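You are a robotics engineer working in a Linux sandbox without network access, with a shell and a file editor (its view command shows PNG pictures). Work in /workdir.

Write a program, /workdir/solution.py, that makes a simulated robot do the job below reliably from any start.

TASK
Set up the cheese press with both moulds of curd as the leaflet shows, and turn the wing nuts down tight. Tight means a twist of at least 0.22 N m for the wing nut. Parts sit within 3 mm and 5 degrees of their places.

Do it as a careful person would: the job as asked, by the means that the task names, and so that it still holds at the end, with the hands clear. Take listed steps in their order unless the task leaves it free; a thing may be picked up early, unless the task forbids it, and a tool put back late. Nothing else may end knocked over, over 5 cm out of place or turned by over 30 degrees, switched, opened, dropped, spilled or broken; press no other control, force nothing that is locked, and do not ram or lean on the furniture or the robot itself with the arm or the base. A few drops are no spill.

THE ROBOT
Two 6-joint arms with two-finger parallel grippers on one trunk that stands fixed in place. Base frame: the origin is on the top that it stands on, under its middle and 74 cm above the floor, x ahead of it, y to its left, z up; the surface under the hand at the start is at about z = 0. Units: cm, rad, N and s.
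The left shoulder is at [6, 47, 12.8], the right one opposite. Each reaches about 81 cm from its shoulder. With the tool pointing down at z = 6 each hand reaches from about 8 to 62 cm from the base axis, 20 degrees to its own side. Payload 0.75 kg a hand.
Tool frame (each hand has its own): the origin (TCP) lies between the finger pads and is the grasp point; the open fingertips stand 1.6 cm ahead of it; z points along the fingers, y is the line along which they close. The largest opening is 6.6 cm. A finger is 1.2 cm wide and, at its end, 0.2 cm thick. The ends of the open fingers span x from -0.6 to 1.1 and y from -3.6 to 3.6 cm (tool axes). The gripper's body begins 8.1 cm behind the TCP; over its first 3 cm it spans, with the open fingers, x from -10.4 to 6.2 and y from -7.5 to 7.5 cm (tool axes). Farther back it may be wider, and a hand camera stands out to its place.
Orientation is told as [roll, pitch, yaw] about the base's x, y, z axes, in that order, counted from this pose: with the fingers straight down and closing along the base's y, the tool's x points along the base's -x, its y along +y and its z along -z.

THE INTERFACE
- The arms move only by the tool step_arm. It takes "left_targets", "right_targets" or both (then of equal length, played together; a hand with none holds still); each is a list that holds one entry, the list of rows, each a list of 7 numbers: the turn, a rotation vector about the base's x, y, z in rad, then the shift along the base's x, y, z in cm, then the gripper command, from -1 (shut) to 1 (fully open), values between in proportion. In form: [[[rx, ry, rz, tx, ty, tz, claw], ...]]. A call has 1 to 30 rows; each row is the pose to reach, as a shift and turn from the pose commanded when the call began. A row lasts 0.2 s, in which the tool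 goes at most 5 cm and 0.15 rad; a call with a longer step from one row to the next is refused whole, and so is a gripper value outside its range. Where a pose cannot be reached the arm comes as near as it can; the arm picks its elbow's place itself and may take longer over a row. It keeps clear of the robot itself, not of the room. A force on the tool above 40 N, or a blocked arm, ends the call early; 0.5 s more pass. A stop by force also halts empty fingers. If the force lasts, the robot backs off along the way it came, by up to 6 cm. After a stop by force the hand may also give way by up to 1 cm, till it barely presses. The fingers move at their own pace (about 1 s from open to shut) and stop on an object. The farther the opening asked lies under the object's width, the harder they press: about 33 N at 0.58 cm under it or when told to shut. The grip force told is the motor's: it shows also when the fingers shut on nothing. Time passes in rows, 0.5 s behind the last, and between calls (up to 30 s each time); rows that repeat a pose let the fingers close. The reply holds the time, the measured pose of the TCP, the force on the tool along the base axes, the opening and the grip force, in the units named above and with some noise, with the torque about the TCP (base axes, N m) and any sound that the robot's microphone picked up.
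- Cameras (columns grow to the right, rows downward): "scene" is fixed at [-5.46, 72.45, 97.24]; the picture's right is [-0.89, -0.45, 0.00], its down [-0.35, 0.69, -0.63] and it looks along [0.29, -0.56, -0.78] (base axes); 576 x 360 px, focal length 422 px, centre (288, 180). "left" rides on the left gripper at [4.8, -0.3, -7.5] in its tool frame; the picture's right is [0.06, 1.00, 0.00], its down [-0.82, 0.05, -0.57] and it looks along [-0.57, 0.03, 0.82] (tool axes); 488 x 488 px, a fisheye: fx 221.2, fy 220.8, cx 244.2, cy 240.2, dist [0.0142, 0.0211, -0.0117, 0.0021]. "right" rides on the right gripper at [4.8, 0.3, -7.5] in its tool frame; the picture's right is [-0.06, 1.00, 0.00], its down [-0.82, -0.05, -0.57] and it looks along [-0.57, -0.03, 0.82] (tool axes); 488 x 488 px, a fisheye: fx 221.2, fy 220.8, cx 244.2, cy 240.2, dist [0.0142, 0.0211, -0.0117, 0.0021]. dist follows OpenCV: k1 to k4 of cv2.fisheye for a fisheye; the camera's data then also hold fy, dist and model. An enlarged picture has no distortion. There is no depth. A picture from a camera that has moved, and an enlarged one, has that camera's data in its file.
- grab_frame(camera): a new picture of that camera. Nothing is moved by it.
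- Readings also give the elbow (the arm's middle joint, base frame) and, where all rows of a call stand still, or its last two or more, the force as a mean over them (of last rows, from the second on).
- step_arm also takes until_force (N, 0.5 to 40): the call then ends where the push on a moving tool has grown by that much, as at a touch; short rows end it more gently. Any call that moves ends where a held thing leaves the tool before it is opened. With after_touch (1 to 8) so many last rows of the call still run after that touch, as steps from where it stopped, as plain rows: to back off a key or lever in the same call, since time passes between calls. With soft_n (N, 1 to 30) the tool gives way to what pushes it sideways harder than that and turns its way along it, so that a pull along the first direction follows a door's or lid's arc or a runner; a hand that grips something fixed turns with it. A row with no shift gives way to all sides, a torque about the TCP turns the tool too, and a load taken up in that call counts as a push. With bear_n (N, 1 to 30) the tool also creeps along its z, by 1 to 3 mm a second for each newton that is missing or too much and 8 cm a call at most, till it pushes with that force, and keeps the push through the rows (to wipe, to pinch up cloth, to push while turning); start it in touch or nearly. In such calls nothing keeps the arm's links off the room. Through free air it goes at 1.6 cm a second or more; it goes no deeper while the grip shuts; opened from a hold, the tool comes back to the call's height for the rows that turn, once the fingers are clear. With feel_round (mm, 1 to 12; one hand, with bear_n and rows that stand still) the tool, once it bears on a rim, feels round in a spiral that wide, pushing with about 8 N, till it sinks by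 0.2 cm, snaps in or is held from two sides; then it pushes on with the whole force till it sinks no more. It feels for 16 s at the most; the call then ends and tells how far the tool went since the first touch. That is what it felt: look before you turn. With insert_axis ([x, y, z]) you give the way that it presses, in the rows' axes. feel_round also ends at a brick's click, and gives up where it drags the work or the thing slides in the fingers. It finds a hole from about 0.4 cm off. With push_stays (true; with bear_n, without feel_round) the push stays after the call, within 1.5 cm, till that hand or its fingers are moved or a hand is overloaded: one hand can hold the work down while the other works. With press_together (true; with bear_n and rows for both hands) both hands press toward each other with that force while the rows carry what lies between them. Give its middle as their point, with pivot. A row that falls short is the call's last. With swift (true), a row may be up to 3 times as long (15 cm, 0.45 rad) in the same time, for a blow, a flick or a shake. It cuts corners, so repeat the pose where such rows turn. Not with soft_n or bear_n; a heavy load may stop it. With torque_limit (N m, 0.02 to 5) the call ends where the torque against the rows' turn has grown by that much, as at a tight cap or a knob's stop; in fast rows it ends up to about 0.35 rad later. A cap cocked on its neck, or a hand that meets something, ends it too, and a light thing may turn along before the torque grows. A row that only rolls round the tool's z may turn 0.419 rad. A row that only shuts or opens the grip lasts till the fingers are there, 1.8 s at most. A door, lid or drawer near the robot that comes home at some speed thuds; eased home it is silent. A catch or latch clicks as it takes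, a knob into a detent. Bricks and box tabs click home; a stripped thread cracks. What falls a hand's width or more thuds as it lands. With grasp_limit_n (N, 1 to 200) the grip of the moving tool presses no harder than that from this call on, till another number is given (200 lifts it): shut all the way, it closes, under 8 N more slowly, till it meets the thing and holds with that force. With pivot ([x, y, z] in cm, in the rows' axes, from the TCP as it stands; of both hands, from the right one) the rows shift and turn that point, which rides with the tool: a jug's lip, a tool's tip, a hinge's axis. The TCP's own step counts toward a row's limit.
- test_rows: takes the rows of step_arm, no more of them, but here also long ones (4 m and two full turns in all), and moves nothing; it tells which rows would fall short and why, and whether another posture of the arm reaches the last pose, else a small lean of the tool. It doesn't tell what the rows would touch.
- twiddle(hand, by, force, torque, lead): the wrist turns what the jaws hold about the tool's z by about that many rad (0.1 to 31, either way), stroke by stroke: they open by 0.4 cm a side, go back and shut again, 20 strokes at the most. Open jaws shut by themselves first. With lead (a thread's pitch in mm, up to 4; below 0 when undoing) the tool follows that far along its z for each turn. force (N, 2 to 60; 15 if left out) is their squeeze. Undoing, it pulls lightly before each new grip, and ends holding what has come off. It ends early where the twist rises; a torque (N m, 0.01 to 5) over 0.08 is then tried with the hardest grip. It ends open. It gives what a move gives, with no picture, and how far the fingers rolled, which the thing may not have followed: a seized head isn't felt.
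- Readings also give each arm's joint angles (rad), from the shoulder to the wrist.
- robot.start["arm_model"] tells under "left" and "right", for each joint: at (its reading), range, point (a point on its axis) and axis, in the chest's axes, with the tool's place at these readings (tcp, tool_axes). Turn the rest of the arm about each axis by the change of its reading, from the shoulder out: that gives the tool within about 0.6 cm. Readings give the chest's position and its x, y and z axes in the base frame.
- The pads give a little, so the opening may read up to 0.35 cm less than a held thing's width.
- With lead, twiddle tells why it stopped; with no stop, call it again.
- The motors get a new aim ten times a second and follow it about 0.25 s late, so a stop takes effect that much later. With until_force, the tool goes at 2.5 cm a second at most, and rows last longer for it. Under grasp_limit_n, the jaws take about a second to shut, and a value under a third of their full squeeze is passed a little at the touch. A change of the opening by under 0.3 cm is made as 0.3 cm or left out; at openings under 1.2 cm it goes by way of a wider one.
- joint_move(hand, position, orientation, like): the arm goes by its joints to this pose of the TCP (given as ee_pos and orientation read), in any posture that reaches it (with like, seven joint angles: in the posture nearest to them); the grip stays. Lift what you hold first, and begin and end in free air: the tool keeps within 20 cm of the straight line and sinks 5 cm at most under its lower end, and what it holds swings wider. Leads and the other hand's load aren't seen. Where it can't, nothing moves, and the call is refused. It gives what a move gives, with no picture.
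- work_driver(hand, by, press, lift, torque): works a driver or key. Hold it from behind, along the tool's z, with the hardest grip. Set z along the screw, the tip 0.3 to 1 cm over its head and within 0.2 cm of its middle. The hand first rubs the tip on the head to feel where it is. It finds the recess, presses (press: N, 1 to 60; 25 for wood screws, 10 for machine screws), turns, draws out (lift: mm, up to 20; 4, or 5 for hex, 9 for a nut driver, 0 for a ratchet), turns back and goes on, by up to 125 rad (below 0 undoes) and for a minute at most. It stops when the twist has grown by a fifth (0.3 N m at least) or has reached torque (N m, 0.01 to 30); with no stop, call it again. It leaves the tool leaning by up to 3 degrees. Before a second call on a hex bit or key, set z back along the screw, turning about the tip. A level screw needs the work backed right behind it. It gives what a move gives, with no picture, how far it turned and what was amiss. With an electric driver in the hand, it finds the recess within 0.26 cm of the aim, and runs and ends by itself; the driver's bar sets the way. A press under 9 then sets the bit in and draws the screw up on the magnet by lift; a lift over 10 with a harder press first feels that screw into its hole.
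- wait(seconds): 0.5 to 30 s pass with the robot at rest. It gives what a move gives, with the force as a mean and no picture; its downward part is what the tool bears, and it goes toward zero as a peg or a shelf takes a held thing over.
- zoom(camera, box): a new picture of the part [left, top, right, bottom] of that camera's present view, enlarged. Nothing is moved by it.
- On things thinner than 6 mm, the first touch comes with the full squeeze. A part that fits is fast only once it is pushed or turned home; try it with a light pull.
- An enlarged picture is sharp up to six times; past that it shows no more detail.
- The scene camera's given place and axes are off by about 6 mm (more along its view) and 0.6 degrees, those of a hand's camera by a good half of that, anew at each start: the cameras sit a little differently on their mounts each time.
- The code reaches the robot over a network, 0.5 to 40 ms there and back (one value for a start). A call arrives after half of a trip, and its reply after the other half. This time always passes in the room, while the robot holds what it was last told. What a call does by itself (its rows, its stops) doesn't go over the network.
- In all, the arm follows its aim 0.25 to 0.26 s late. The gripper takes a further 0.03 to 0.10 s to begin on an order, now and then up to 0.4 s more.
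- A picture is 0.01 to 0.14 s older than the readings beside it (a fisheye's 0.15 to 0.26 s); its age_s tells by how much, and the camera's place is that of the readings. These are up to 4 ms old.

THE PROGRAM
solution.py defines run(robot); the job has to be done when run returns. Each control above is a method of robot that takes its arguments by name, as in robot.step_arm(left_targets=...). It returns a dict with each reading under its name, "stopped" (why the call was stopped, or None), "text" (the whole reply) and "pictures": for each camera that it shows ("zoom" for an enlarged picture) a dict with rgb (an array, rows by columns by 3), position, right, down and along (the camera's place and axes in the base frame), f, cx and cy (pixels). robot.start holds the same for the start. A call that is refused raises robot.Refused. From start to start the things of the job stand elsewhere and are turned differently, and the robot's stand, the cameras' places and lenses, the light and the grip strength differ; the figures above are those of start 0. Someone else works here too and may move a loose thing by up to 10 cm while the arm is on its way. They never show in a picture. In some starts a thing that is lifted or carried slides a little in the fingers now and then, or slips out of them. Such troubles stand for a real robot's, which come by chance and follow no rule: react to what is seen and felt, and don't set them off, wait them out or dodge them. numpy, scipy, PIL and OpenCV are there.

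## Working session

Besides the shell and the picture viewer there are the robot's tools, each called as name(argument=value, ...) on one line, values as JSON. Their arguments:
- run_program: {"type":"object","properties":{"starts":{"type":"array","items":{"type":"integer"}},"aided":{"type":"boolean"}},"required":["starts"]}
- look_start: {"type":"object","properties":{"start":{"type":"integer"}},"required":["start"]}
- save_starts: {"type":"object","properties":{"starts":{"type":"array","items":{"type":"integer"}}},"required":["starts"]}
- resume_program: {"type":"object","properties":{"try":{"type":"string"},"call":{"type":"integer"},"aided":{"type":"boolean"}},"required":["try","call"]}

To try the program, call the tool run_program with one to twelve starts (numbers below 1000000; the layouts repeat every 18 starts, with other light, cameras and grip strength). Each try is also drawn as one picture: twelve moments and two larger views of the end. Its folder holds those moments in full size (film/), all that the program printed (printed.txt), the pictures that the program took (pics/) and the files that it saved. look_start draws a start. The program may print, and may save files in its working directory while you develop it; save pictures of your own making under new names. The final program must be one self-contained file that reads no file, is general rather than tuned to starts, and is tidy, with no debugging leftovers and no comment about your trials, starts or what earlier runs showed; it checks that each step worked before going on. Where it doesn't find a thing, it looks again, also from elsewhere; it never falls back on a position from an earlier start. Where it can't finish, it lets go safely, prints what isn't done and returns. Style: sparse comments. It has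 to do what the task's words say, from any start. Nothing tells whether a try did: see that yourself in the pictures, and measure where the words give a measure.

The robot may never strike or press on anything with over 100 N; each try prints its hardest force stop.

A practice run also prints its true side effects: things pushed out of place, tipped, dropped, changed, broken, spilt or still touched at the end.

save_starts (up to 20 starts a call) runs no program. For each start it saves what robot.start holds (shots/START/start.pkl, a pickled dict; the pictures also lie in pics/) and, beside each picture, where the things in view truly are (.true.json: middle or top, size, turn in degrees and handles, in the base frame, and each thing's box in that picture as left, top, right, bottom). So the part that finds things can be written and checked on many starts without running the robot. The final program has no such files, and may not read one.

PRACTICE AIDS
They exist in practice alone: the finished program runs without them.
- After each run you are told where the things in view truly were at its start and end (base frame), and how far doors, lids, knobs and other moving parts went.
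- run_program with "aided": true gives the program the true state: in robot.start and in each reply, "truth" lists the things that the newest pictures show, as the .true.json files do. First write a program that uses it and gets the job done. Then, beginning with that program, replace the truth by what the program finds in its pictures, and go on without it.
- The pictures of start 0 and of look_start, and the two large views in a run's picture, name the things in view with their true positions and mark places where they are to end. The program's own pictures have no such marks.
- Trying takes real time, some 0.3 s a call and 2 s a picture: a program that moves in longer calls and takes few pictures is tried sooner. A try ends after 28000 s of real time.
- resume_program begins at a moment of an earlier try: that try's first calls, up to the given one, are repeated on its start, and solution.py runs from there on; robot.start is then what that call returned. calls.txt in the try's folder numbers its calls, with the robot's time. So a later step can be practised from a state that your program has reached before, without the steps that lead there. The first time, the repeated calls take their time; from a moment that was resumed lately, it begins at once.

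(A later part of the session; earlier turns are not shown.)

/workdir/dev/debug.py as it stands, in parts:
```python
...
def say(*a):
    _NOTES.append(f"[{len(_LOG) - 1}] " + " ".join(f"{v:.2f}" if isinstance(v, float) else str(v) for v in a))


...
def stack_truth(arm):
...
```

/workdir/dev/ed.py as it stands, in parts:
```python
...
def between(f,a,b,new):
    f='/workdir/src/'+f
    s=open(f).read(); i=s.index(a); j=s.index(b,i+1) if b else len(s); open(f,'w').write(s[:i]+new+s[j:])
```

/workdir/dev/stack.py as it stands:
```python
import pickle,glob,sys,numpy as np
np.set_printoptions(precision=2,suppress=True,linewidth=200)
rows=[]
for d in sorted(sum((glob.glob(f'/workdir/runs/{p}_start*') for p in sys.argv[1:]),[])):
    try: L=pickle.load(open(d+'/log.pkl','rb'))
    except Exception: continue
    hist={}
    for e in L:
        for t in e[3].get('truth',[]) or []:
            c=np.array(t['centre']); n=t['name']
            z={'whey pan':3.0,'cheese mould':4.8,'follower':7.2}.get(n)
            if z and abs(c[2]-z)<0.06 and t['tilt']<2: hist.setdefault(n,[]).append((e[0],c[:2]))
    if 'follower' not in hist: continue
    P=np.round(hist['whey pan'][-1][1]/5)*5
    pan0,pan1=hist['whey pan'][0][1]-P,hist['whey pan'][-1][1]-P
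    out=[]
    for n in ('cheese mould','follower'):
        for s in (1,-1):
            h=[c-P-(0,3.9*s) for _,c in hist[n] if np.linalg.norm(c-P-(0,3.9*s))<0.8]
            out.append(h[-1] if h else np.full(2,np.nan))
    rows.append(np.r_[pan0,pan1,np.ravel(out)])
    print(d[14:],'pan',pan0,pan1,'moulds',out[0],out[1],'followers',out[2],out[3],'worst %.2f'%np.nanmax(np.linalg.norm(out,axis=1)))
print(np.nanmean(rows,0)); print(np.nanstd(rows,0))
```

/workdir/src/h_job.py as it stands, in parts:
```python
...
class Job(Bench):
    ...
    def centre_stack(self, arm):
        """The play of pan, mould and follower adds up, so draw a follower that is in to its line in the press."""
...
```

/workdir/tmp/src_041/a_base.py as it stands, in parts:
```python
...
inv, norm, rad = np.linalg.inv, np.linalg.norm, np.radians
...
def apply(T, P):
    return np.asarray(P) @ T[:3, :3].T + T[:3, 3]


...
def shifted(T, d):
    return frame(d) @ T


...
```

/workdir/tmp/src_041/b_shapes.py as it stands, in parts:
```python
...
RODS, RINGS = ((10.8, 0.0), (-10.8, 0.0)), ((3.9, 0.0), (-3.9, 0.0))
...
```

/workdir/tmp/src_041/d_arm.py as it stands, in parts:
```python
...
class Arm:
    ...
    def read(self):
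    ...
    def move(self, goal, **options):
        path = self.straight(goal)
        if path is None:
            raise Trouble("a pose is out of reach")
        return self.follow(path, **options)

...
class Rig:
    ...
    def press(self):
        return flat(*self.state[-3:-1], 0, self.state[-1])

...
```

```bash
cd /workdir; python dev/stack.py 042; for d in runs/042_*; do echo $d; grep -E "centre|\] left |placed follower|trouble" $d/notes.txt | tail -14 | cut -c1-200; done
```

```text
042_start173 pan [-0.1  0.1] [-0.1  0.1] moulds [0. 0.] [-0.1  0.1] followers [0. 0.] [-0.1  0.1] worst 0.14
042_start183 pan [0.  0.1] [-0.1  0.1] moulds [-0.1  0. ] [-0.1  0. ] followers [-0.1  0.1] [-0.1  0. ] worst 0.14
042_start186 pan [-0.1  0.1] [-0.1  0.1] moulds [0. 0.] [-0.2  0.1] followers [ 0.  -0.1] [-0.2  0. ] worst 0.22
042_start189 pan [-0.1  0.1] [-0.1  0.1] moulds [-0.2  0.2] [-0.1  0. ] followers [-0.2  0.2] [-0.1  0. ] worst 0.28
042_start193 pan [-0.1  0.1] [-0.1  0.1] moulds [0. 0.] [ 0. -0.] followers [0. 0.] [ 0. -0.] worst 0.00
042_start197 pan [-0.1  0.1] [-0.1  0.1] moulds [-0.1  0.2] [0.  0.1] followers [-0.1  0.1] [0. 0.] worst 0.22
[-0.08  0.1  -0.1   0.1  -0.07  0.07 -0.08  0.05 -0.07  0.05 -0.08  0.02]
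[0.04 0.   0.   0.   0.07 0.09 0.07 0.05 0.07 0.1  0.07 0.04]
runs/042_start173
[177] left w+0(-1,1)t0 c-1(-2,1)t0 c+1(-1,2)t0
[225] centre [ 0.09 -0.31 -0.  ] [ 0.1 -0.9  0. ] w+0(-1,1)t0 c-1(-1,2)t0 f-1(-2,3)t0 c+1(-1,2)t0
[227] centre [-0.02 -0.13 -0.  ] [ 0.8 -1.8  3.5] w+0(-1,1)t0 c-1(-1,1)t0 f-1(-1,1)t0 c+1(-1,2)t0
[229] centred [ 0.6 -2.3  1.9] w+0(-1,1)t0 c-1(-1,1)t0 f-1(-1,1)t0 c+1(-1,2)t0
[231] left w+0(-1,1)t0 c-1(-1,1)t0 f-1(-1,1)t0 c+1(-1,2)t0
[232] placed follower 0.84 38 [0.49 1.07 0.  ] [-0.02  0.13  0.08] true [29.9, 6.2, 7.2] y-159 t0
[248] trouble the left hand was stopped on its way
[291] centre [ 0.14 -0.34 -0.  ] [ 0.3 -0.7  0. ] w+0(-1,1)t0 c-1(-1,1)t0 f-1(-1,1)t0 c+1(-2,2)t1 f+1(-2,3)t1
[293] centre [-0.1  -0.04 -0.  ] [ 0.8 -0.9  1.7] w+0(-1,1)t0 c-1(-1,1)t0 f-1(-1,1)t0 c+1(0,0)t0 f+1(0,0)t2
[295] centred [ 0.1 -1.   0.5] w+0(-1,1)t0 c-1(-1,1)t0 f-1(-1,1)t0 c+1(0,0)t0 f+1(0,1)t2
[297] left w+0(-1,1)t0 c-1(-1,1)t0 f-1(-1,1)t0 c+1(0,0)t0 f+1(0,0)t0
[298] placed follower 1.00 38 [-0.38 -0.1  -0.  ] [ 0.08 -0.01  0.18] true [30.0, 13.9, 7.2] y56 t0
[325] left w+0(-1,1)t0 c-1(-1,1)t0 f-1(-1,1)t0 c+1(0,0)t0 f+1(0,0)t0
[366] left w+0(-1,1)t0 c-1(-1,1)t0 f-1(-1,1)t0 c+1(0,0)t0 f+1(0,0)t0
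runs/042_start183
[140] left w+0(-1,-1)t0 c+1(-1,-1)t0
[181] left w+0(-1,1)t0 c-1(-1,1)t0 c+1(-1,0)t0
[204] trouble the left hand was stopped on its way
[243] centre [ 0.2  -0.45 -0.  ] [ 1.9 -5.1  2. ] w+0(-1,1)t0 c-1(-1,1)t0 c+1(-2,2)t1 f+1(-2,3)t1
[245] centre [ 0.08 -0.31 -0.  ] [-0.1 -1.3 -0.8] w+0(-1,1)t0 c-1(-1,1)t0 c+1(-1,2)t0 f+1(-1,2)t1
[247] centred [ 0.4  0.9 -0.7] w+0(-1,1)t0 c-1(-1,1)t0 c+1(-1,0)t0 f+1(-1,1)t1
[249] left w+0(-1,1)t0 c-1(-1,1)t0 c+1(-1,0)t0 f+1(-1,1)t0
[250] placed follower 0.97 38 [ 0.18 -0.    0.  ] [-0.13  0.04  0.17] true [24.9, 4.0, 7.2] y47 t0
[290] centre [ 0.07 -0.38 -0.  ] [ 1.3 -3.5  1. ] w+0(-1,1)t0 c-1(-1,2)t0 f-1(-1,3)t0 c+1(-1,0)t0 f+1(-1,1)t0
[292] centre [-0.03 -0.06 -0.  ] [ 1.8 -4.6 -0.1] w+0(-1,1)t0 c-1(-1,0)t0 f-1(0,0)t0 c+1(-1,0)t0 f+1(-1,1)t0
[292] centred [ 1.8 -4.6 -0.1] w+0(-1,1)t0 c-1(-1,0)t0 f-1(0,0)t0 c+1(-1,0)t0 f+1(-1,1)t0
[294] left w+0(-1,1)t0 c-1(-1,0)t0 f-1(-1,0)t0 c+1(-1,0)t0 f+1(-1,1)t0
[295] placed follower 1.00 38 [ 0.08 -0.04 -0.  ] [-0.08  0.03  0.18] true [24.9, -3.9, 7.2] y-104 t0
[341] left w+0(-1,1)t0 c-1(-1,0)t0 f-1(-1,0)t0 c+1(-1,0)t0 f+1(-1,1)t0
runs/042_start186
[105] left w+0(-1,1)t0
[157] left w+0(-1,1)t0 c+1(-2,2)t0
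[198] left w+0(-1,1)t0 c-1(-1,0)t0 c+1(-1,1)t0
[235] centre [-0.01 -0.2  -0.  ] [ 0.3 -0.1 -0.9] w+0(-1,1)t0 c-1(-1,0)t0 c+1(-1,1)t0 f+1(-1,1)t0
[237] centre [-0.06  0.   -0.  ] [-0.6 -0.5 -0.6] w+0(-1,1)t0 c-1(-1,0)t0 c+1(0,0)t0 f+1(0,-1)t0
[237] centred [-0.6 -0.5 -0.6] w+0(-1,1)t0 c-1(-1,0)t0 c+1(0,0)t0 f+1(0,-1)t0
[239] left w+0(-1,1)t0 c-1(-1,0)t0 c+1(0,0)t0 f+1(0,-1)t0
[240] placed follower 0.84 38 [ 0.99  1.03 -0.  ] [ 0.11 -0.16  0.08] true [30.0, 3.8, 7.2] y-143 t0
[269] centre [ 0.13 -0.25 -0.  ] [ 3.  -3.1  0.5] w+0(-1,1)t0 c-1(-2,1)t0 f-1(-2,2)t2 c+1(0,0)t0 f+1(0,-1)t0
[271] centre [ 0.16 -0.23 -0.  ] [ 1.5 -0.3 -1. ] w+0(-1,1)t0 c-1(-2,1)t0 f-1(-2,2)t2 c+1(0,0)t0 f+1(0,-1)t0
[273] centred [ 1.  -1.1 -0.9] w+0(-1,1)t0 c-1(-2,1)t0 f-1(-2,1)t2 c+1(0,0)t0 f+1(0,-1)t0
[275] left w+0(-1,1)t0 c-1(-2,1)t0 f-1(-2,1)t0 c+1(0,0)t0 f+1(0,-1)t0
[276] placed follower 0.92 38 [ 0.02 -0.27 -0.  ] [-0.06  0.06  0.22] true [29.8, -3.8, 7.2] y-170 t0
[350] left w+0(-1,1)t0 c-1(-2,1)t0 f-1(-2,0)t0 c+1(0,0)t0 f+1(0,-1)t0
runs/042_start189
[159] left w+0(-1,1)t0 c+1(-2,1)t0
[203] left w+0(-1,1)t0 c+1(-2,1)t0 c-1(0,1)t0
[216] trouble the follower is not where it was
[253] centre [ 0.11 -0.34 -0.  ] [ 2.5 -3.8  4.4] w+0(-1,1)t0 c+1(-2,2)t1 f+1(-2,3)t1 c-1(0,1)t0
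[255] centre [ 0.1  -0.32 -0.  ] [ 0.9 -3.   3.9] w+0(-1,1)t0 c+1(-2,2)t0 f+1(-2,3)t1 c-1(0,1)t0
[257] centred [ 2.4 -4.6  4.7] w+0(-1,1)t0 c+1(-2,2)t0 f+1(-2,3)t1 c-1(0,1)t0
[259] left w+0(-1,1)t0 c+1(-2,2)t0 f+1(-3,2)t0 c-1(0,1)t0
[260] placed follower 0.97 38 [-0.05 -0.07 -0.  ] [-0.06  0.12  0.16] true [24.7, 4.1, 7.2] y25 t0
[291] centre [ 0.17 -0.33 -0.  ] [ 2.3 -5.   2.2] w+0(-1,1)t0 c+1(-2,2)t0 f+1(-3,2)t0 c-1(-1,2)t0 f-1(-2,2)t1
[293] centre [ 0.13 -0.27 -0.  ] [ 1.4 -4.1  3.4] w+0(-1,1)t0 c+1(-2,2)t0 f+1(-3,2)t0 c-1(-1,2)t0 f-1(-2,2)t1
[295] centred [ 2.4 -4.8  2.9] w+0(-1,1)t0 c+1(-2,2)t0 f+1(-2,2)t0 c-1(-1,0)t0 f-1(-1,0)t1
[297] left w+0(-1,1)t0 c+1(-2,2)t0 f+1(-3,2)t0 c-1(-1,0)t0 f-1(-1,0)t0
[298] placed follower 0.97 38 [ 0.14  0.01 -0.  ] [0.   0.01 0.2 ] true [24.9, -3.9, 7.2] y-161 t0
[340] left w+0(-1,1)t0 c+1(-2,2)t0 f+1(-2,2)t0 c-1(-1,0)t0 f-1(-1,0)t0
runs/042_start193
[147] left w+0(-1,1)t0 c+1(0,1)t0
[195] left w+0(-1,0)t0 c-1(-2,0)t0 c+1(0,0)t0
[232] centre [ 0.06 -0.33 -0.  ] [-0.1  0.3 -1. ] w+0(-1,1)t0 c-1(-2,1)t0 c+1(-1,2)t0 f+1(-1,2)t0
[234] centre [-0.04 -0.03 -0.  ] [ 0.6 -2.4  1.8] w+0(-1,1)t0 c-1(-2,1)t0 c+1(0,0)t0 f+1(0,0)t0
[234] centred [ 0.6 -2.4  1.8] w+0(-1,1)t0 c-1(-2,1)t0 c+1(0,0)t0 f+1(0,0)t0
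[236] left w+0(-1,1)t0 c-1(-2,1)t0 c+1(0,0)t0 f+1(0,0)t0
[237] placed follower 0.92 38 [ 0.   -0.03  0.  ] [ 0.02 -0.06  0.15] true [20.0, -1.1, 7.2] y-54 t0
[273] centre [ 0.15 -0.35 -0.  ] [-0.6  1.1 -1.5] w+0(-1,1)t0 c-1(-2,2)t2 f-1(-2,4)t2 c+1(0,1)t0 f+1(0,0)t0
[275] centre [-0.04  0.07 -0.  ] [-0.1 -1.1 -0.4] w+0(-1,1)t0 c-1(0,0)t0 f-1(0,0)t2 c+1(0,0)t0 f+1(0,0)t0
[275] centred [-0.1 -1.1 -0.4] w+0(-1,1)t0 c-1(0,0)t0 f-1(0,0)t2 c+1(0,0)t0 f+1(0,0)t0
[277] left w+0(-1,1)t0 c-1(0,0)t0 f-1(0,0)t0 c+1(0,0)t0 f+1(0,0)t0
[278] placed follower 0.92 38 [-0.13 -0.06 -0.  ] [ 0.14 -0.03  0.26] true [20.0, -8.9, 7.2] y154 t0
[283] trouble the bar is not where it was
[319] left w+0(-1,1)t0 c-1(0,0)t0 f-1(0,0)t0 c+1(0,0)t0 f+1(0,0)t0
runs/042_start197
[107] left w+0(-1,1)t0
[146] left w+0(-1,1)t0 c-1(-1,1)t0
[190] left w+0(-1,1)t0 c+1(0,1)t0 c-1(-1,1)t0
[230] centre [ 0.14 -0.38 -0.  ] [-0.5  0.7  0. ] w+0(-1,1)t0 c+1(0,1)t0 f-1(-1,3)t0 c-1(-1,2)t0
[232] centre [-0.01 -0.14 -0.  ] [ 0.3  1.  -0.4] w+0(-1,1)t0 c+1(0,1)t0 f-1(0,1)t0 c-1(0,1)t0
[234] centred [-0.7  0.6  0.4] w+0(-1,1)t0 c+1(0,1)t0 f-1(0,0)t0 c-1(0,1)t0
[236] left w+0(-1,1)t0 c+1(0,1)t0 f-1(1,0)t0 c-1(0,1)t0
[237] placed follower 1.00 38 [0.11 0.01 0.  ] [0.15 0.04 0.17] true [25.1, 1.1, 7.2] y177 t0
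[269] centre [ 0.2  -0.29 -0.  ] [ 0.   0.4 -0.6] w+0(-1,1)t0 c+1(-1,2)t0 f-1(0,0)t0 c-1(0,1)t0 f+1(-2,2)t0
[271] centre [ 0.09 -0.12 -0.  ] [-0.3 -0.2  0.1] w+0(-1,1)t0 c+1(-1,2)t0 f-1(0,0)t0 c-1(0,1)t0 f+1(-1,1)t0
[273] centred [ 0.2  0.7 -0.4] w+0(-1,1)t0 c+1(-1,2)t0 f-1(0,0)t0 c-1(0,1)t0 f+1(-1,1)t0
[275] left w+0(-1,1)t0 c+1(-1,2)t0 f-1(0,0)t0 c-1(0,1)t0 f+1(-1,1)t0
[276] placed follower 1.00 38 [0.15 0.22 0.  ] [-0.07  0.07  0.19] true [24.9, 9.0, 7.2] y-18 t0
[322] left w+0(-1,1)t0 c+1(-1,2)t0 f-1(0,0)t0 c-1(0,1)t0 f+1(-1,1)t0
```

```bash
cd /workdir; python - <<'E'
exec(open('/workdir/dev/ed.py').read())
between('h_job.py','    def centre_stack','    def start_thread','''    def centre_stack(self, arm):
        """The play of pan, mould and follower adds up, so draw a follower that is in to its line in the press."""
        for _ in range(4):
            foot = apply(arm.pose, arm.hold[:3, 3])
            miss = min(((apply(self.rig.press, (*at, 0)) - foot) * (1, 1, 0) for at in RINGS), key=norm)
            say("centre", miss, arm.force, stack_truth(arm))  #D
            if not 0.13 < norm(miss) < 0.8 or not arm.move(shifted(arm.pose, 0.8 * miss), speed=0.2):
                return
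        say("centred", arm.force, stack_truth(arm))  #D

''')
E
./build.sh
```

```text
2142 solution.py
```

run_program(starts=[186,189,201,203,204,205,206,207,208,209,210,211], aided=true)

```text
start 186: the program ran to its end; ended at 1308 s after 783 calls; force stops 0; side effects: none; picture: runs/043_start186/film.png
truly, at the start (base frame, cm): whey pan middle [16.2, 25.2, 1.2], turned -111.0 degrees; press bar middle [46.3, -26.9, 1.0], turned -111.0 degrees; cheese mould middle [42.9, 15.9, 2.6], turned -99.0 degrees; follower middle [34.7, 38.6, 2.0], turned -80.0 degrees; press spring middle [11.6, -13.0, 1.5], turned -94.0 degrees; spring collar middle [10.7, -23.9, 0.5], turned -77.0 degrees; cheese mould middle [33.9, 24.5, 2.6], turned -84.0 degrees; follower middle [28.6, 47.0, 2.0], turned -114.0 degrees; press spring middle [17.6, -15.0, 1.5], turned -56.0 degrees; spring collar middle [17.7, -29.8, 0.5], turned -116.0 degrees; wing nut middle [18.9, -36.8, 1.3], turned -109.0 degrees; wing nut middle [26.1, -41.5, 1.3], turned -87.0 degrees; leaflet middle [63.4, 26.5, 13.3], turned -90.0 degrees; water jug middle [68.0, -50.0, 10.5], turned -75.0 degrees
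truly, at the end (base frame, cm): whey pan middle [29.9, 0.0, 3.0], turned -90.0 degrees; press bar middle [30.0, -0.1, 10.2], turned -90.0 degrees; cheese mould middle [30.0, -4.0, 4.8], turned -127.0 degrees; follower middle [30.0, -4.0, 7.2], turned -155.0 degrees; press spring middle [30.0, 10.8, 12.7], turned -93.0 degrees; spring collar middle [30.0, -10.8, 14.8], turned -75.0 degrees; cheese mould middle [29.9, 3.8, 4.8], turned 7.0 degrees; follower middle [30.0, 3.7, 7.2], turned -54.0 degrees; press spring middle [30.0, -10.8, 12.7], turned -151.0 degrees; spring collar middle [30.0, 10.9, 14.8], turned -87.0 degrees; wing nut middle [30.0, 10.8, 16.5], turned -8.0 degrees; wing nut middle [30.0, -10.8, 16.5], turned 108.0 degrees
The press is set up and both wing nuts are tight.

start 189: the program ran to its end; ended at 1317 s after 784 calls; force stops 0; side effects: none; picture: runs/043_start189/film.png
truly, at the start (base frame, cm): whey pan middle [7.5, 19.4, 1.2], turned -87.0 degrees; press bar middle [35.5, -25.9, 1.0], turned -95.0 degrees; cheese mould middle [28.7, 21.1, 2.6], turned -118.0 degrees; follower middle [31.9, 36.3, 2.0], turned -67.0 degrees; press spring middle [19.2, -20.6, 1.5], turned -84.0 degrees; spring collar middle [17.0, -29.7, 0.5], turned -88.0 degrees; cheese mould middle [22.0, 32.2, 2.6], turned -61.0 degrees; follower middle [29.9, 45.5, 2.0], turned -102.0 degrees; press spring middle [23.0, -25.3, 1.5], turned -95.0 degrees; spring collar middle [12.0, -24.6, 0.5], turned -59.0 degrees; wing nut middle [12.5, -31.7, 1.3], turned -101.0 degrees; wing nut middle [23.1, -36.7, 1.3], turned -45.0 degrees; water jug middle [63.0, -50.0, 10.5], turned -75.0 degrees; leaflet middle [52.0, 23.9, 13.3], turned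 -82.0 degrees
truly, at the end (base frame, cm): whey pan middle [25.0, 0.0, 3.0], turned -90.0 degrees; press bar middle [25.0, 0.1, 10.2], turned -90.0 degrees; cheese mould middle [24.9, 3.8, 4.8], turned -12.0 degrees; follower middle [24.9, -4.0, 7.2], turned -172.0 degrees; press spring middle [25.0, -10.7, 12.7], turned -122.0 degrees; spring collar middle [25.0, -10.9, 14.8], turned -42.0 degrees; cheese mould middle [25.0, -4.0, 4.8], turned -44.0 degrees; follower middle [24.9, 3.8, 7.2], turned -145.0 degrees; press spring middle [24.9, 10.8, 12.7], turned 161.0 degrees; spring collar middle [25.0, 10.7, 14.8], turned 20.0 degrees; wing nut middle [25.0, 10.8, 16.5], turned 164.0 degrees; wing nut middle [25.0, -10.8, 16.5], turned 123.0 degrees; leaflet middle [52.0, 23.9, 13.3], turned -82.0 degrees
The press is set up and both wing nuts are tight.

start 201: the program ran to its end; ended at 1297 s after 747 calls; force stops 0; side effects: none; picture: runs/043_start201/film.png
truly, at the start (base frame, cm): whey pan middle [12.7, 18.2, 1.2], turned -124.0 degrees; press bar middle [36.9, -30.2, 1.0], turned -118.0 degrees; cheese mould middle [34.8, 18.0, 2.6], turned -89.0 degrees; follower middle [26.0, 32.6, 2.0], turned -93.0 degrees; press spring middle [18.6, -24.4, 1.5], turned -95.0 degrees; spring collar middle [19.1, -28.9, 0.5], turned -81.0 degrees; cheese mould middle [26.7, 22.1, 2.6], turned -107.0 degrees; follower middle [34.7, 31.5, 2.0], turned -54.0 degrees; press spring middle [23.5, -22.1, 1.5], turned -70.0 degrees; spring collar middle [23.7, -29.6, 0.5], turned -83.0 degrees; wing nut middle [4.9, -32.8, 1.3], turned -60.0 degrees; wing nut middle [20.6, -41.7, 1.3], turned -66.0 degrees; leaflet middle [54.8, 31.1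, 13.3], turned -94.0 degrees; water jug middle [63.0, -50.0, 10.5], turned -75.0 degrees
truly, at the end (base frame, cm): whey pan middle [24.9, 0.1, 3.0], turned -90.0 degrees; press bar middle [25.0, -0.1, 10.2], turned -90.0 degrees; cheese mould middle [25.0, -3.8, 4.8], turned -135.0 degrees; follower middle [25.0, 3.9, 7.2], turned -3.0 degrees; press spring middle [25.0, 10.7, 12.7], turned 102.0 degrees; spring collar middle [25.0, 10.8, 14.8], turned 142.0 degrees; cheese mould middle [25.0, 3.9, 4.8], turned -2.0 degrees; follower middle [24.9, -3.9, 7.2], turned -114.0 degrees; press spring middle [25.0, -10.8, 12.7], turned -45.0 degrees; spring collar middle [25.0, -10.9, 14.8], turned -6.0 degrees; wing nut middle [25.0, 10.8, 16.5], turned -15.0 degrees; wing nut middle [25.0, -10.8, 16.5], turned 109.0 degrees; leaflet middle [54.8, 31.1, 13.3], turned -94.0 degrees
The press is set up and both wing nuts are tight.

start 203: the program ran to its end; ended at 1279 s after 749 calls; force stops 0; side effects: none; picture: runs/043_start203/film.png
truly, at the start (base frame, cm): whey pan middle [15.1, 19.6, 1.2], turned -52.0 degrees; press bar middle [41.0, -23.7, 1.0], turned -102.0 degrees; cheese mould middle [36.3, 22.1, 2.6], turned -92.0 degrees; follower middle [35.6, 43.0, 2.0], turned -95.0 degrees; press spring middle [19.6, -24.7, 1.5], turned -122.0 degrees; spring collar middle [26.9, -33.6, 0.5], turned -71.0 degrees; cheese mould middle [33.4, 31.4, 2.6], turned -89.0 degrees; follower middle [27.2, 39.6, 2.0], turned -62.0 degrees; press spring middle [24.4, -23.2, 1.5], turned -72.0 degrees; spring collar middle [30.6, -27.4, 0.5], turned -116.0 degrees; wing nut middle [20.9, -41.8, 1.3], turned -110.0 degrees; wing nut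 middle [34.2, -42.6, 1.3], turned -74.0 degrees; leaflet middle [58.8, 30.2, 13.3], turned -106.0 degrees; water jug middle [68.0, -50.0, 10.5], turned -75.0 degrees
truly, at the end (base frame, cm): whey pan middle [29.9, 0.0, 3.0], turned -90.0 degrees; press bar middle [30.0, 0.0, 10.2], turned -90.0 degrees; cheese mould middle [29.9, -3.9, 4.8], turned -150.0 degrees; follower middle [30.0, -4.0, 7.2], turned 161.0 degrees; press spring middle [30.0, 10.8, 12.7], turned -60.0 degrees; spring collar middle [30.0, -10.8, 14.8], turned -71.0 degrees; cheese mould middle [29.9, 3.9, 4.8], turned 13.0 degrees; follower middle [29.9, 3.8, 7.2], turned 0.0 degrees; press spring middle [29.9, -10.8, 12.7], turned -27.0 degrees; spring collar middle [30.0, 10.8, 14.8], turned -71.0 degrees; wing nut middle [30.0, 10.8, 16.5], turned 3.0 degrees; wing nut middle [30.0, -10.8, 16.5], turned 106.0 degrees
The press is set up and both wing nuts are tight.

start 204: the program ran to its end; ended at 1386 s after 805 calls; force stops 0; side effects: none; picture: runs/043_start204/film.png
truly, at the start (base frame, cm): whey pan middle [16.2, 25.2, 1.2], turned -111.0 degrees; press bar middle [46.3, -26.9, 1.0], turned -111.0 degrees; cheese mould middle [42.9, 15.9, 2.6], turned -99.0 degrees; follower middle [34.7, 38.6, 2.0], turned -80.0 degrees; press spring middle [11.6, -13.0, 1.5], turned -94.0 degrees; spring collar middle [10.7, -23.9, 0.5], turned -77.0 degrees; cheese mould middle [33.9, 24.5, 2.6], turned -84.0 degrees; follower middle [28.6, 47.0, 2.0], turned -114.0 degrees; press spring middle [17.6, -15.0, 1.5], turned -56.0 degrees; spring collar middle [17.7, -29.8, 0.5], turned -116.0 degrees; wing nut middle [18.9, -36.8, 1.3], turned -109.0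 degrees; wing nut middle [26.1, -41.5, 1.3], turned -87.0 degrees; leaflet middle [63.4, 26.5, 13.3], turned -90.0 degrees; water jug middle [68.0, -50.0, 10.5], turned -75.0 degrees
truly, at the end (base frame, cm): whey pan middle [29.9, 0.1, 3.0], turned -90.0 degrees; press bar middle [29.9, 0.0, 10.2], turned -90.0 degrees; cheese mould middle [29.9, -3.7, 4.8], turned -136.0 degrees; follower middle [29.9, -3.8, 7.2], turned -112.0 degrees; press spring middle [30.0, 10.9, 12.7], turned -94.0 degrees; spring collar middle [30.0, 10.8, 14.8], turned -75.0 degrees; cheese mould middle [29.9, 3.9, 4.8], turned -5.0 degrees; follower middle [29.9, 3.8, 7.2], turned -41.0 degrees; press spring middle [30.0, -10.7, 12.7], turned -153.0 degrees; spring collar middle [30.0, -10.9, 14.7], turned -130.0 degrees; wing nut middle [30.0, 10.8, 16.5], turned -1.0 degrees; wing nut middle [30.0, -10.8, 16.5], turned 166.0 degrees
The press is set up and both wing nuts are tight.

start 205: the program ran to its end; ended at 1175 s after 674 calls; force stops 0; side effects: none; picture: runs/043_start205/film.png
truly, at the start (base frame, cm): whey pan middle [12.8, 19.7, 1.2], turned -97.0 degrees; press bar middle [40.4, -33.0, 1.0], turned -90.0 degrees; cheese mould middle [31.5, 15.5, 2.6], turned -113.0 degrees; follower middle [29.7, 33.1, 2.0], turned -93.0 degrees; press spring middle [15.1, -26.5, 1.5], turned -66.0 degrees; spring collar middle [21.2, -35.6, 0.5], turned -96.0 degrees; cheese mould middle [26.4, 24.8, 2.6], turned -71.0 degrees; follower middle [21.9, 38.0, 2.0], turned -72.0 degrees; press spring middle [24.0, -23.4, 1.5], turned -84.0 degrees; spring collar middle [32.2, -24.4, 0.5], turned -123.0 degrees; wing nut middle [7.2, -32.6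, 1.3], turned -87.0 degrees; wing nut middle [34.0, -46.6, 1.3], turned -94.0 degrees; leaflet middle [49.0, 13.3, 13.3], turned -94.0 degrees; water jug middle [63.0, -55.0, 10.5], turned -75.0 degrees
truly, at the end (base frame, cm): whey pan middle [24.9, -4.9, 3.0], turned -90.0 degrees; press bar middle [24.9, -5.1, 10.2], turned -90.0 degrees; cheese mould middle [24.9, -8.9, 4.8], turned -108.0 degrees; follower middle [24.8, -8.9, 7.2], turned -121.0 degrees; press spring middle [25.0, -15.8, 12.7], turned -96.0 degrees; spring collar middle [25.0, -15.8, 14.8], turned -51.0 degrees; cheese mould middle [24.9, -1.1, 4.8], turned 44.0 degrees; follower middle [24.9, -1.2, 7.2], turned -87.0 degrees; press spring middle [24.9, 5.7, 12.7], turned -37.0 degrees; spring collar middle [25.0, 5.8, 14.8], turned 164.0 degrees; wing nut middle [25.0, 5.8, 16.5], turned -30.0 degrees; wing nut middle [25.0, -15.8, 16.5], turned 81.0 degrees
The press is set up and both wing nuts are tight.

start 206: the program ran to its end; ended at 1241 s after 727 calls; force stops 0; side effects: none; picture: runs/043_start206/film.png
truly, at the start (base frame, cm): whey pan middle [9.0, 25.9, 1.2], turned -116.0 degrees; press bar middle [31.2, -32.0, 1.0], turned -69.0 degrees; cheese mould middle [25.6, 20.0, 2.6], turned -79.0 degrees; follower middle [30.3, 38.5, 2.0], turned -116.0 degrees; press spring middle [2.6, -14.7, 1.5], turned -123.0 degrees; spring collar middle [6.7, -22.7, 0.5], turned -120.0 degrees; cheese mould middle [29.3, 29.1, 2.6], turned -113.0 degrees; follower middle [22.3, 43.8, 2.0], turned -87.0 degrees; press spring middle [29.9, -15.6, 1.5], turned -55.0 degrees; spring collar middle [15.2, -29.1, 0.5], turned -100.0 degrees; wing nut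 middle [4.9, -33.4, 1.3], turned -71.0 degrees; wing nut middle [18.3, -36.4, 1.3], turned -74.0 degrees; leaflet middle [47.9, 35.5, 13.3], turned -88.0 degrees; water jug middle [58.0, -50.0, 10.5], turned -75.0 degrees
truly, at the end (base frame, cm): whey pan middle [20.1, 0.0, 3.0], turned -90.0 degrees; press bar middle [20.0, 0.0, 10.2], turned -90.0 degrees; cheese mould middle [20.1, 3.9, 4.8], turned 41.0 degrees; follower middle [20.1, 3.9, 7.2], turned -29.0 degrees; press spring middle [20.0, -10.8, 12.7], turned 146.0 degrees; spring collar middle [19.9, -10.8, 14.8], turned -173.0 degrees; cheese mould middle [20.2, -3.9, 4.8], turned -68.0 degrees; follower middle [20.1, -3.9, 7.2], turned -147.0 degrees; press spring middle [19.9, 10.8, 12.7], turned -127.0 degrees; spring collar middle [20.0, 10.8, 14.8], turned 12.0 degrees; wing nut middle [20.0, 10.8, 16.5], turned -11.0 degrees; wing nut middle [20.0, -10.8, 16.5], turned 123.0 degrees; leaflet middle [47.9, 35.5, 13.3], turned -88.0 degrees; water jug middle [58.0, -50.0, 10.5], turned -75.0 degrees
The press is set up and both wing nuts are tight.

start 207: the program ran to its end; ended at 1463 s after 849 calls; force stops 0; side effects: none; picture: runs/043_start207/film.png
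truly, at the start (base frame, cm): whey pan middle [7.5, 19.4, 1.2], turned -87.0 degrees; press bar middle [35.5, -25.9, 1.0], turned -95.0 degrees; cheese mould middle [28.7, 21.1, 2.6], turned -118.0 degrees; follower middle [31.9, 36.3, 2.0], turned -67.0 degrees; press spring middle [19.2, -20.6, 1.5], turned -84.0 degrees; spring collar middle [17.0, -29.7, 0.5], turned -88.0 degrees; cheese mould middle [22.0, 32.2, 2.6], turned -61.0 degrees; follower middle [29.9, 45.5, 2.0], turned -102.0 degrees; press spring middle [23.0, -25.3, 1.5], turned -95.0 degrees; spring collar middle [12.0, -24.6, 0.5], turned -59.0 degrees; wing nut middle [12.5, -31.7, 1.3], turned -101.0 degrees; wing nut middle [23.1, -36.7, 1.3], turned -45.0 degrees; water jug middle [63.0, -50.0, 10.5], turned -75.0 degrees; leaflet middle [52.0, 23.9, 13.3], turned -82.0 degrees
truly, at the end (base frame, cm): whey pan middle [25.0, 0.1, 3.0], turned -90.0 degrees; press bar middle [25.0, 0.0, 10.2], turned -90.0 degrees; cheese mould middle [25.0, 3.9, 4.8], turned -12.0 degrees; follower middle [25.1, 3.8, 7.2], turned 39.0 degrees; press spring middle [25.0, -10.8, 12.7], turned -110.0 degrees; spring collar middle [25.0, 10.8, 14.8], turned 95.0 degrees; cheese mould middle [25.0, -3.9, 4.8], turned -45.0 degrees; follower middle [25.0, -3.8, 7.2], turned 154.0 degrees; press spring middle [24.9, 10.8, 12.7], turned 175.0 degrees; spring collar middle [25.1, -10.8, 14.8], turned -103.0 degrees; wing nut middle [25.0, 10.8, 16.5], turned 16.0 degrees; wing nut middle [25.0, -10.8, 16.5], turned 106.0 degrees; leaflet middle [52.0, 23.9, 13.3], turned -82.0 degrees
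The press is set up and both wing nuts are tight.

start 208: the program ran to its end; ended at 1286 s after 788 calls; force stops 0; side effects: none; picture: runs/043_start208/film.png
truly, at the start (base frame, cm): whey pan middle [9.1, 22.4, 1.2], turned -110.0 degrees; press bar middle [38.9, -16.5, 1.0], turned -117.0 degrees; cheese mould middle [23.7, 19.5, 2.6], turned -123.0 degrees; follower middle [27.8, 42.1, 2.0], turned -68.0 degrees; press spring middle [13.9, -23.7, 1.5], turned -51.0 degrees; spring collar middle [25.4, -27.5, 0.5], turned -75.0 degrees; cheese mould middle [30.2, 29.5, 2.6], turned -64.0 degrees; follower middle [16.6, 37.9, 2.0], turned -97.0 degrees; press spring middle [26.0, -19.4, 1.5], turned -88.0 degrees; spring collar middle [18.0, -28.6, 0.5], turned -70.0 degrees; wing nut middle [8.6, -31.9, 1.3], turned -101.0 degrees; wing nut middle [17.8, -39.0, 1.3], turned -115.0 degrees; leaflet middle [50.0, 36.9, 13.3], turned -97.0 degrees; water jug middle [58.0, -50.0, 10.5], turned -75.0 degrees
truly, at the end (base frame, cm): whey pan middle [20.0, 0.1, 3.0], turned -90.0 degrees; press bar middle [20.0, 0.0, 10.2], turned -90.0 degrees; cheese mould middle [19.9, -3.9, 4.8], turned -92.0 degrees; follower middle [20.0, 3.9, 7.2], turned -114.0 degrees; press spring middle [20.0, -10.7, 12.7], turned -122.0 degrees; spring collar middle [20.0, 10.8, 14.8], turned 177.0 degrees; cheese mould middle [20.0, 4.0, 4.8], turned 25.0 degrees; follower middle [20.0, -3.9, 7.2], turned -128.0 degrees; press spring middle [20.0, 10.9, 12.7], turned -70.0 degrees; spring collar middle [20.0, -10.8, 14.8], turned -30.0 degrees; wing nut middle [20.0, 10.8, 16.5], turned -24.0 degrees; wing nut middle [20.0, -10.8, 16.5],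 turned 106.0 degrees; leaflet middle [50.0, 36.9, 13.3], turned -97.0 degrees; water jug middle [58.0, -50.0, 10.5], turned -75.0 degrees
The press is set up and both wing nuts are tight.

start 209: the program ran to its end; ended at 1197 s after 709 calls; force stops 0; side effects: none; picture: runs/043_start209/film.png
truly, at the start (base frame, cm): whey pan middle [15.2, 26.2, 1.2], turned -123.0 degrees; press bar middle [47.0, -21.6, 1.0], turned -118.0 degrees; cheese mould middle [37.3, 31.7, 2.6], turned -96.0 degrees; follower middle [37.5, 52.4, 2.0], turned -99.0 degrees; press spring middle [34.1, -15.9, 1.5], turned -103.0 degrees; spring collar middle [12.4, -7.9, 0.5], turned -118.0 degrees; cheese mould middle [36.2, 41.5, 2.6], turned -99.0 degrees; follower middle [26.6, 50.0, 2.0], turned -99.0 degrees; press spring middle [23.5, -8.1, 1.5], turned -58.0 degrees; spring collar middle [28.4, -18.5, 0.5], turned -81.0 degrees; wing nut middle [22.9, -25.0, 1.3], turned -60.0 degrees; wing nut middle [18.6, -16.2, 1.3], turned -68.0 degrees; leaflet middle [54.7, 50.9, 13.3], turned -95.0 degrees
truly, at the end (base frame, cm): whey pan middle [29.9, 10.1, 3.0], turned -90.0 degrees; press bar middle [30.0, 10.0, 10.2], turned -90.0 degrees; cheese mould middle [29.9, 13.9, 4.8], turned 1.0 degrees; follower middle [30.0, 6.1, 7.2], turned -173.0 degrees; press spring middle [30.0, -0.8, 12.7], turned -84.0 degrees; spring collar middle [30.0, 20.8, 14.8], turned -58.0 degrees; cheese mould middle [30.0, 6.2, 4.8], turned -83.0 degrees; follower middle [30.0, 13.9, 7.2], turned -30.0 degrees; press spring middle [29.9, 20.7, 12.7], turned -129.0 degrees; spring collar middle [29.9, -0.8, 14.8], turned -66.0 degrees; wing nut middle [30.0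, -0.8, 16.5], turned 135.0 degrees; wing nut middle [30.0, 20.8, 16.5], turned 18.0 degrees; leaflet middle [54.7, 50.9, 13.3], turned -95.0 degrees
The press is set up and both wing nuts are tight.

start 210: the program ran to its end; ended at 1225 s after 730 calls; force stops 0; side effects: none; picture: runs/043_start210/film.png
truly, at the start (base frame, cm): whey pan middle [18.3, 20.4, 1.2], turned -122.0 degrees; press bar middle [40.9, -29.3, 1.0], turned -94.0 degrees; cheese mould middle [35.4, 21.3, 2.6], turned -68.0 degrees; follower middle [36.7, 39.9, 2.0], turned -98.0 degrees; press spring middle [11.8, -14.0, 1.5], turned -70.0 degrees; spring collar middle [11.5, -20.3, 0.5], turned -72.0 degrees; cheese mould middle [36.2, 31.6, 2.6], turned -99.0 degrees; follower middle [20.7, 39.6, 2.0], turned -60.0 degrees; press spring middle [23.4, -22.9, 1.5], turned -63.0 degrees; spring collar middle [22.7, -27.6, 0.5], turned -81.0 degrees; wing nut middle [10.1, -32.8, 1.3], turned -100.0 degrees; wing nut middle [24.7, -37.2, 1.3], turned -56.0 degrees; leaflet middle [56.7, 19.7, 13.3], turned -91.0 degrees; water jug middle [68.0, -50.0, 10.5], turned -75.0 degrees
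truly, at the end (base frame, cm): whey pan middle [29.9, 0.1, 3.0], turned -90.0 degrees; press bar middle [30.0, 0.0, 10.2], turned -90.0 degrees; cheese mould middle [29.8, -3.7, 4.8], turned -113.0 degrees; follower middle [29.8, -3.8, 7.2], turned -143.0 degrees; press spring middle [30.0, 10.9, 12.7], turned 2.0 degrees; spring collar middle [30.0, -10.8, 14.8], turned -55.0 degrees; cheese mould middle [29.9, 4.1, 4.8], turned 18.0 degrees; follower middle [29.8, 4.1, 7.2], turned -91.0 degrees; press spring middle [29.9, -10.8, 12.7], turned -95.0 degrees; spring collar middle [30.0, 10.9, 14.8], turned -20.0 degrees; wing nut middle [30.0, 10.8, 16.5], turned -13.0 degrees; wing nut middle [30.0, -10.8, 16.5], turned 119.0 degrees
The press is set up and both wing nuts are tight.

start 211: the program ran to its end; ended at 1192 s after 712 calls; force stops 0; side effects: none; picture: runs/043_start211/film.png
truly, at the start (base frame, cm): whey pan middle [7.4, 17.6, 1.2], turned -77.0 degrees; press bar middle [36.7, -33.1, 1.0], turned -93.0 degrees; cheese mould middle [27.9, 14.5, 2.6], turned -103.0 degrees; follower middle [26.9, 36.1, 2.0], turned -111.0 degrees; press spring middle [8.4, -21.2, 1.5], turned -62.0 degrees; spring collar middle [16.4, -31.1, 0.5], turned -91.0 degrees; cheese mould middle [30.6, 23.2, 2.6], turned -99.0 degrees; follower middle [13.1, 32.1, 2.0], turned -68.0 degrees; press spring middle [25.4, -25.4, 1.5], turned -116.0 degrees; spring collar middle [26.7, -31.5, 0.5], turned -110.0 degrees; wing nut middle [2.2, -34.6, 1.3], turned -47.0 degrees; wing nut middle [30.7, -42.2, 1.3], turned -82.0 degrees; leaflet middle [47.3, 22.6, 13.3], turned -90.0 degrees; water jug middle [58.0, -55.0, 10.5], turned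 -75.0 degrees
truly, at the end (base frame, cm): whey pan middle [19.9, -4.9, 3.0], turned 90.0 degrees; press bar middle [20.0, -5.0, 10.2], turned -90.0 degrees; cheese mould middle [19.9, -8.7, 4.8], turned -141.0 degrees; follower middle [19.9, -8.7, 7.2], turned -155.0 degrees; press spring middle [20.0, 5.8, 12.7], turned -63.0 degrees; spring collar middle [20.0, -15.8, 14.8], turned -46.0 degrees; cheese mould middle [19.9, -1.0, 4.8], turned 35.0 degrees; follower middle [19.9, -1.1, 7.2], turned -143.0 degrees; press spring middle [19.9, -15.7, 12.7], turned -130.0 degrees; spring collar middle [20.0, 5.8, 14.8], turned -52.0 degrees; wing nut middle [20.0, 5.8, 16.5], turned -41.0 degrees; wing nut middle [20.0, -15.8, 16.5], turned 112.0 degrees; water jug middle [58.0, -55.0, 10.5], turned -75.0 degrees; leaflet middle [47.3, 22.6, 13.3], turned -90.0 degrees
The press is set up and both wing nuts are tight.
```

```bash
cd /workdir; python dev/stack.py 043; for d in runs/043_start210 runs/043_start211 runs/043_start204; do echo $d; grep -E "centre|\] left |placed follower" $d/notes.txt | sed -n '3,18p' | cut -c1-170; done; grep -h trouble runs/043_*/notes.txt | cut -d' ' -f2- | sort | uniq -c
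```

```text
043_start186 pan [-0.1  0.1] [-0.1  0. ] moulds [-0.1 -0.1] [ 0.  -0.1] followers [ 0.  -0.2] [ 0.  -0.1] worst 0.20
043_start189 pan [0.  0.1] [0. 0.] moulds [-0.1 -0.1] [ 0.  -0.1] followers [-0.1 -0.1] [-0.1 -0.1] worst 0.14
043_start201 pan [-0.1  0.1] [-0.1  0.1] moulds [0. 0.] [0.  0.1] followers [0. 0.] [-0.1  0. ] worst 0.10
043_start203 pan [-0.1  0.1] [-0.1  0. ] moulds [-0.1  0. ] [-0.1  0. ] followers [-0.1 -0.1] [ 0.  -0.1] worst 0.14
043_start204 pan [-0.1  0.1] [-0.1  0.1] moulds [-0.1  0. ] [-0.1  0.2] followers [-0.1 -0.1] [-0.1  0.1] worst 0.22
043_start205 pan [-0.1  0.1] [-0.1  0.1] moulds [-0.1  0. ] [-0.1 -0. ] followers [-0.1 -0.1] [-0.2 -0. ] worst 0.20
043_start206 pan [0.1 0.1] [0.1 0. ] moulds [0.1 0. ] [0.2 0. ] followers [0.1 0. ] [0.1 0. ] worst 0.20
043_start207 pan [-0.1  0.1] [0.  0.1] moulds [0. 0.] [0. 0.] followers [ 0.1 -0.1] [0.  0.1] worst 0.14
043_start208 pan [0.1 0. ] [0.  0.1] moulds [0.  0.1] [-0.1  0. ] followers [0. 0.] [0. 0.] worst 0.10
043_start209 pan [-0.1  0.1] [-0.1  0.1] moulds [-0.1  0. ] [0.  0.1] followers [0. 0.] [ 0. -0.] worst 0.10
043_start210 pan [-0.1  0.1] [-0.1  0.1] moulds [-0.1  0.2] [-0.2  0.2] followers [-0.2  0.2] [-0.2  0.1] worst 0.28
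043_start211 pan [-0.1  0.1] [-0.1  0.1] moulds [-0.1  0.1] [-0.1  0.2] followers [-0.1  0. ] [-0.1  0.2] worst 0.22
[-0.06  0.09 -0.06  0.07 -0.06  0.02 -0.04  0.05 -0.04 -0.04 -0.06  0.02]
[0.08 0.03 0.06 0.05 0.06 0.08 0.1  0.1  0.09 0.1  0.09 0.09]
runs/043_start210
[212] left w+0(-1,-1)t0 c-1(-1,-1)t0 c+1(0,-1)t0
[257] centre [ 0.15  0.01 -0.  ] [ 2.1 -2.3 -0.4] w+0(-1,-1)t0 c-1(-1,0)t0 c+1(-1,0)t0 f+1(-2,1)t0
[258] centre [ 0.14  0.02 -0.  ] [ 0.1  0.  -1.2] w+0(-1,-1)t0 c-1(-1,0)t0 c+1(-1,0)t0 f+1(-2,1)t0
[259] centre [ 0.11  0.01 -0.  ] [-1.4  2.1 -0.8] w+0(-1,-1)t0 c-1(-1,0)t0 c+1(-1,0)t0 f+1(-2,1)t0
[261] left w+0(-1,-1)t0 c-1(-1,0)t0 c+1(-1,0)t0 f+1(-1,1)t0
[262] placed follower 0.92 38 [-0.02 -0.17  0.  ] [-0.09  0.02  0.19] true [29.9, 4.0, 7.2] y-91 t0
[290] centre [ 0.23 -0.23 -0.  ] [ 2.7 -3.3 -0.2] w+0(-1,1)t0 c-1(-2,2)t2 f-1(-3,4)t3 c+1(-1,2)t0 f+1(-2,2)t0
[291] centre [ 0.22 -0.21 -0.  ] [-2.3  3.2 -2.2] w+0(-1,1)t0 c-1(-2,2)t2 f-1(-3,4)t3 c+1(-1,2)t0 f+1(-2,2)t0
[292] centre [ 0.09 -0.   -0.  ] [-2.8  5.  -0.9] w+0(-1,1)t0 c-1(-2,2)t0 f-1(-2,2)t3 c+1(-1,2)t0 f+1(-2,2)t0
[294] left w+0(-1,1)t0 c-1(-2,2)t0 f-1(-2,1)t0 c+1(-1,2)t0 f+1(-2,2)t0
[295] placed follower 0.92 38 [ 0.24 -0.    0.  ] [-0.05  0.01  0.18] true [29.8, -3.8, 7.2] y-143 t0
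[333] left w+0(-1,1)t0 c-1(-2,2)t0 f-1(-2,1)t0 c+1(-1,2)t0 f+1(-2,2)t0
[367] left w+0(-1,1)t0 c-1(-2,2)t0 f-1(-2,1)t0 c+1(-1,2)t0 f+1(-2,2)t0
[405] left w+0(-1,1)t0 c-1(-2,2)t0 f-1(-2,1)t0 c+1(-1,2)t0 f+1(-2,2)t0
[436] left w+0(-1,1)t0 c-1(-2,2)t0 f-1(-2,1)t0 c+1(-1,2)t0 f+1(-2,2)t0
[459] left w+0(-1,1)t0 c-1(-2,2)t0 f-1(-2,1)t0 c+1(-1,2)t0 f+1(-2,2)t0
runs/043_start211
[210] left w+0(-1,1)t0 c-1(-1,2)t0 c+1(-1,1)t0
[249] centre [ 0.06 -0.22 -0.  ] [-0.1  0.  -1.6] w+0(-1,1)t0 c-1(-1,2)t0 c+1(-1,2)t0 f+1(-1,3)t0
[250] centre [ 0.05 -0.16 -0.  ] [-0.5  4.  -2.1] w+0(-1,1)t0 c-1(-1,2)t0 c+1(-1,2)t0 f+1(-1,2)t0
[251] centre [ 0.    0.01 -0.  ] [-2.1  4.9 -1.3] w+0(-1,1)t0 c-1(-1,2)t0 c+1(-1,1)t0 f+1(-1,0)t0
[253] left w+0(-1,1)t0 c-1(-1,2)t0 c+1(-1,1)t0 f+1(-1,0)t0
[254] placed follower 0.69 36 [ 0.23 -1.55  0.  ] [-0.   -0.15 -0.19] true [19.9, -1.1, 7.2] y-143 t0
[284] centre [ 0.02 -0.17 -0.  ] [ 0.2 -0.2  0.3] w+0(-1,1)t0 c-1(-1,2)t0 f-1(-1,2)t2 c+1(-1,1)t0 f+1(-1,0)t0
[285] centre [-0.01 -0.05 -0.  ] [-1.   5.4 -1.1] w+0(-1,1)t0 c-1(-1,2)t0 f-1(-1,1)t2 c+1(-1,1)t0 f+1(-1,0)t0
[287] left w+0(-1,1)t0 c-1(-1,2)t0 f-1(-1,1)t0 c+1(-1,1)t0 f+1(-1,0)t0
[288] placed follower 0.95 38 [0.13 0.05 0.  ] [-0.04  0.04  0.18] true [19.9, -8.8, 7.2] y-155 t0
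[328] left w+0(-1,1)t0 c-1(-1,2)t0 f-1(-1,1)t0 c+1(-1,1)t0 f+1(-1,0)t0
[365] left w+0(-1,1)t0 c-1(-1,2)t0 f-1(-1,2)t0 c+1(-1,1)t0 f+1(-1,0)t0
[409] left w+0(-1,1)t0 c-1(-1,2)t0 f-1(-1,2)t0 c+1(-1,1)t0 f+1(-1,0)t0
[445] left w+0(-1,1)t0 c-1(-1,2)t0 f-1(-1,2)t0 c+1(-1,1)t0 f+1(-1,0)t0
[488] left w+0(-1,1)t0 c-1(-1,2)t0 f-1(-1,2)t0 c+1(-1,1)t0 f+1(-1,0)t0
[584] left w+0(-1,1)t0 c-1(-1,2)t0 f-1(-1,2)t0 c+1(-1,1)t0 f+1(-1,0)t0
runs/043_start204
[196] left w+0(-1,1)t0 c-1(-1,1)t0 c+1(-1,1)t0
[233] centre [ 0.31 -0.25 -0.  ] [ 0.3  0.3 -1.6] w+0(-1,1)t0 c-1(-1,1)t0 c+1(-2,1)t1 f+1(-3,1)t1
[234] centre [ 0.14 -0.06 -0.  ] [-1.9  3.7 -0.2] w+0(-1,1)t0 c-1(-1,1)t0 c+1(-2,1)t0 f+1(-1,0)t1
[235] centre [ 0.1  -0.02 -0.  ] [-2.3  3.4 -0.8] w+0(-1,1)t0 c-1(-1,1)t0 c+1(-1,0)t0 f+1(-1,-1)t1
[237] left w+0(-1,1)t0 c-1(-1,1)t0 c+1(-1,0)t0 f+1(-1,-1)t0
[238] placed follower 1.00 38 [ 0.25  0.06 -0.  ] [-0.01 -0.08  0.14] true [29.9, 3.8, 7.2] y-41 t0
[275] centre [ 0.12 -0.15 -0.  ] [-0.2  1.1 -0.6] w+0(-1,1)t0 c-1(-1,2)t0 f-1(-1,2)t1 c+1(-1,0)t0 f+1(-1,-1)t0
[276] centre [ 0.06 -0.05 -0.  ] [-2.8  5.1  0.8] w+0(-1,1)t0 c-1(-1,1)t0 f-1(-1,1)t0 c+1(-1,0)t0 f+1(-1,-1)t0
[278] left w+0(-1,1)t0 c-1(-1,1)t0 f-1(-1,1)t0 c+1(-1,0)t0 f+1(-1,-1)t0
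[279] placed follower 0.95 38 [ 0.09 -0.15 -0.  ] [-0.01  0.08  0.23] true [29.9, -3.8, 7.2] y-112 t0
[325] left w+0(-1,1)t0 c-1(-1,1)t0 f-1(-1,1)t0 c+1(-1,0)t0 f+1(-1,-1)t0
[359] left w+0(-1,1)t0 c-1(-1,2)t0 f-1(-1,1)t0 c+1(-1,0)t0 f+1(-1,-1)t0
[395] left w+0(-1,1)t0 c-1(-1,2)t0 f-1(-1,1)t0 c+1(-1,0)t0 f+1(-1,-1)t0
[431] left w+0(-1,1)t0 c-1(-1,2)t0 f-1(-1,1)t0 c+1(-1,0)t0 f+1(-1,-1)t0
[455] left w+0(-1,1)t0 c-1(-1,2)t0 f-1(-1,1)t0 c+1(-1,0)t0 f+1(-1,-1)t0
[488] left w+0(-1,1)t0 c-1(-1,2)t0 f-1(-1,1)t0 c+1(-1,0)t0 f+1(-1,-1)t0
      1 trouble the follower is not where it was
      1 trouble the left hand was stopped on its way
      1 trouble the mould is not where it was
      2 trouble the right hand was stopped on its way
      1 trouble the whey pan is not where it was
      2 trouble the wing nut is not where it was
      1 trouble the wing nut slipped out of the fingers
```

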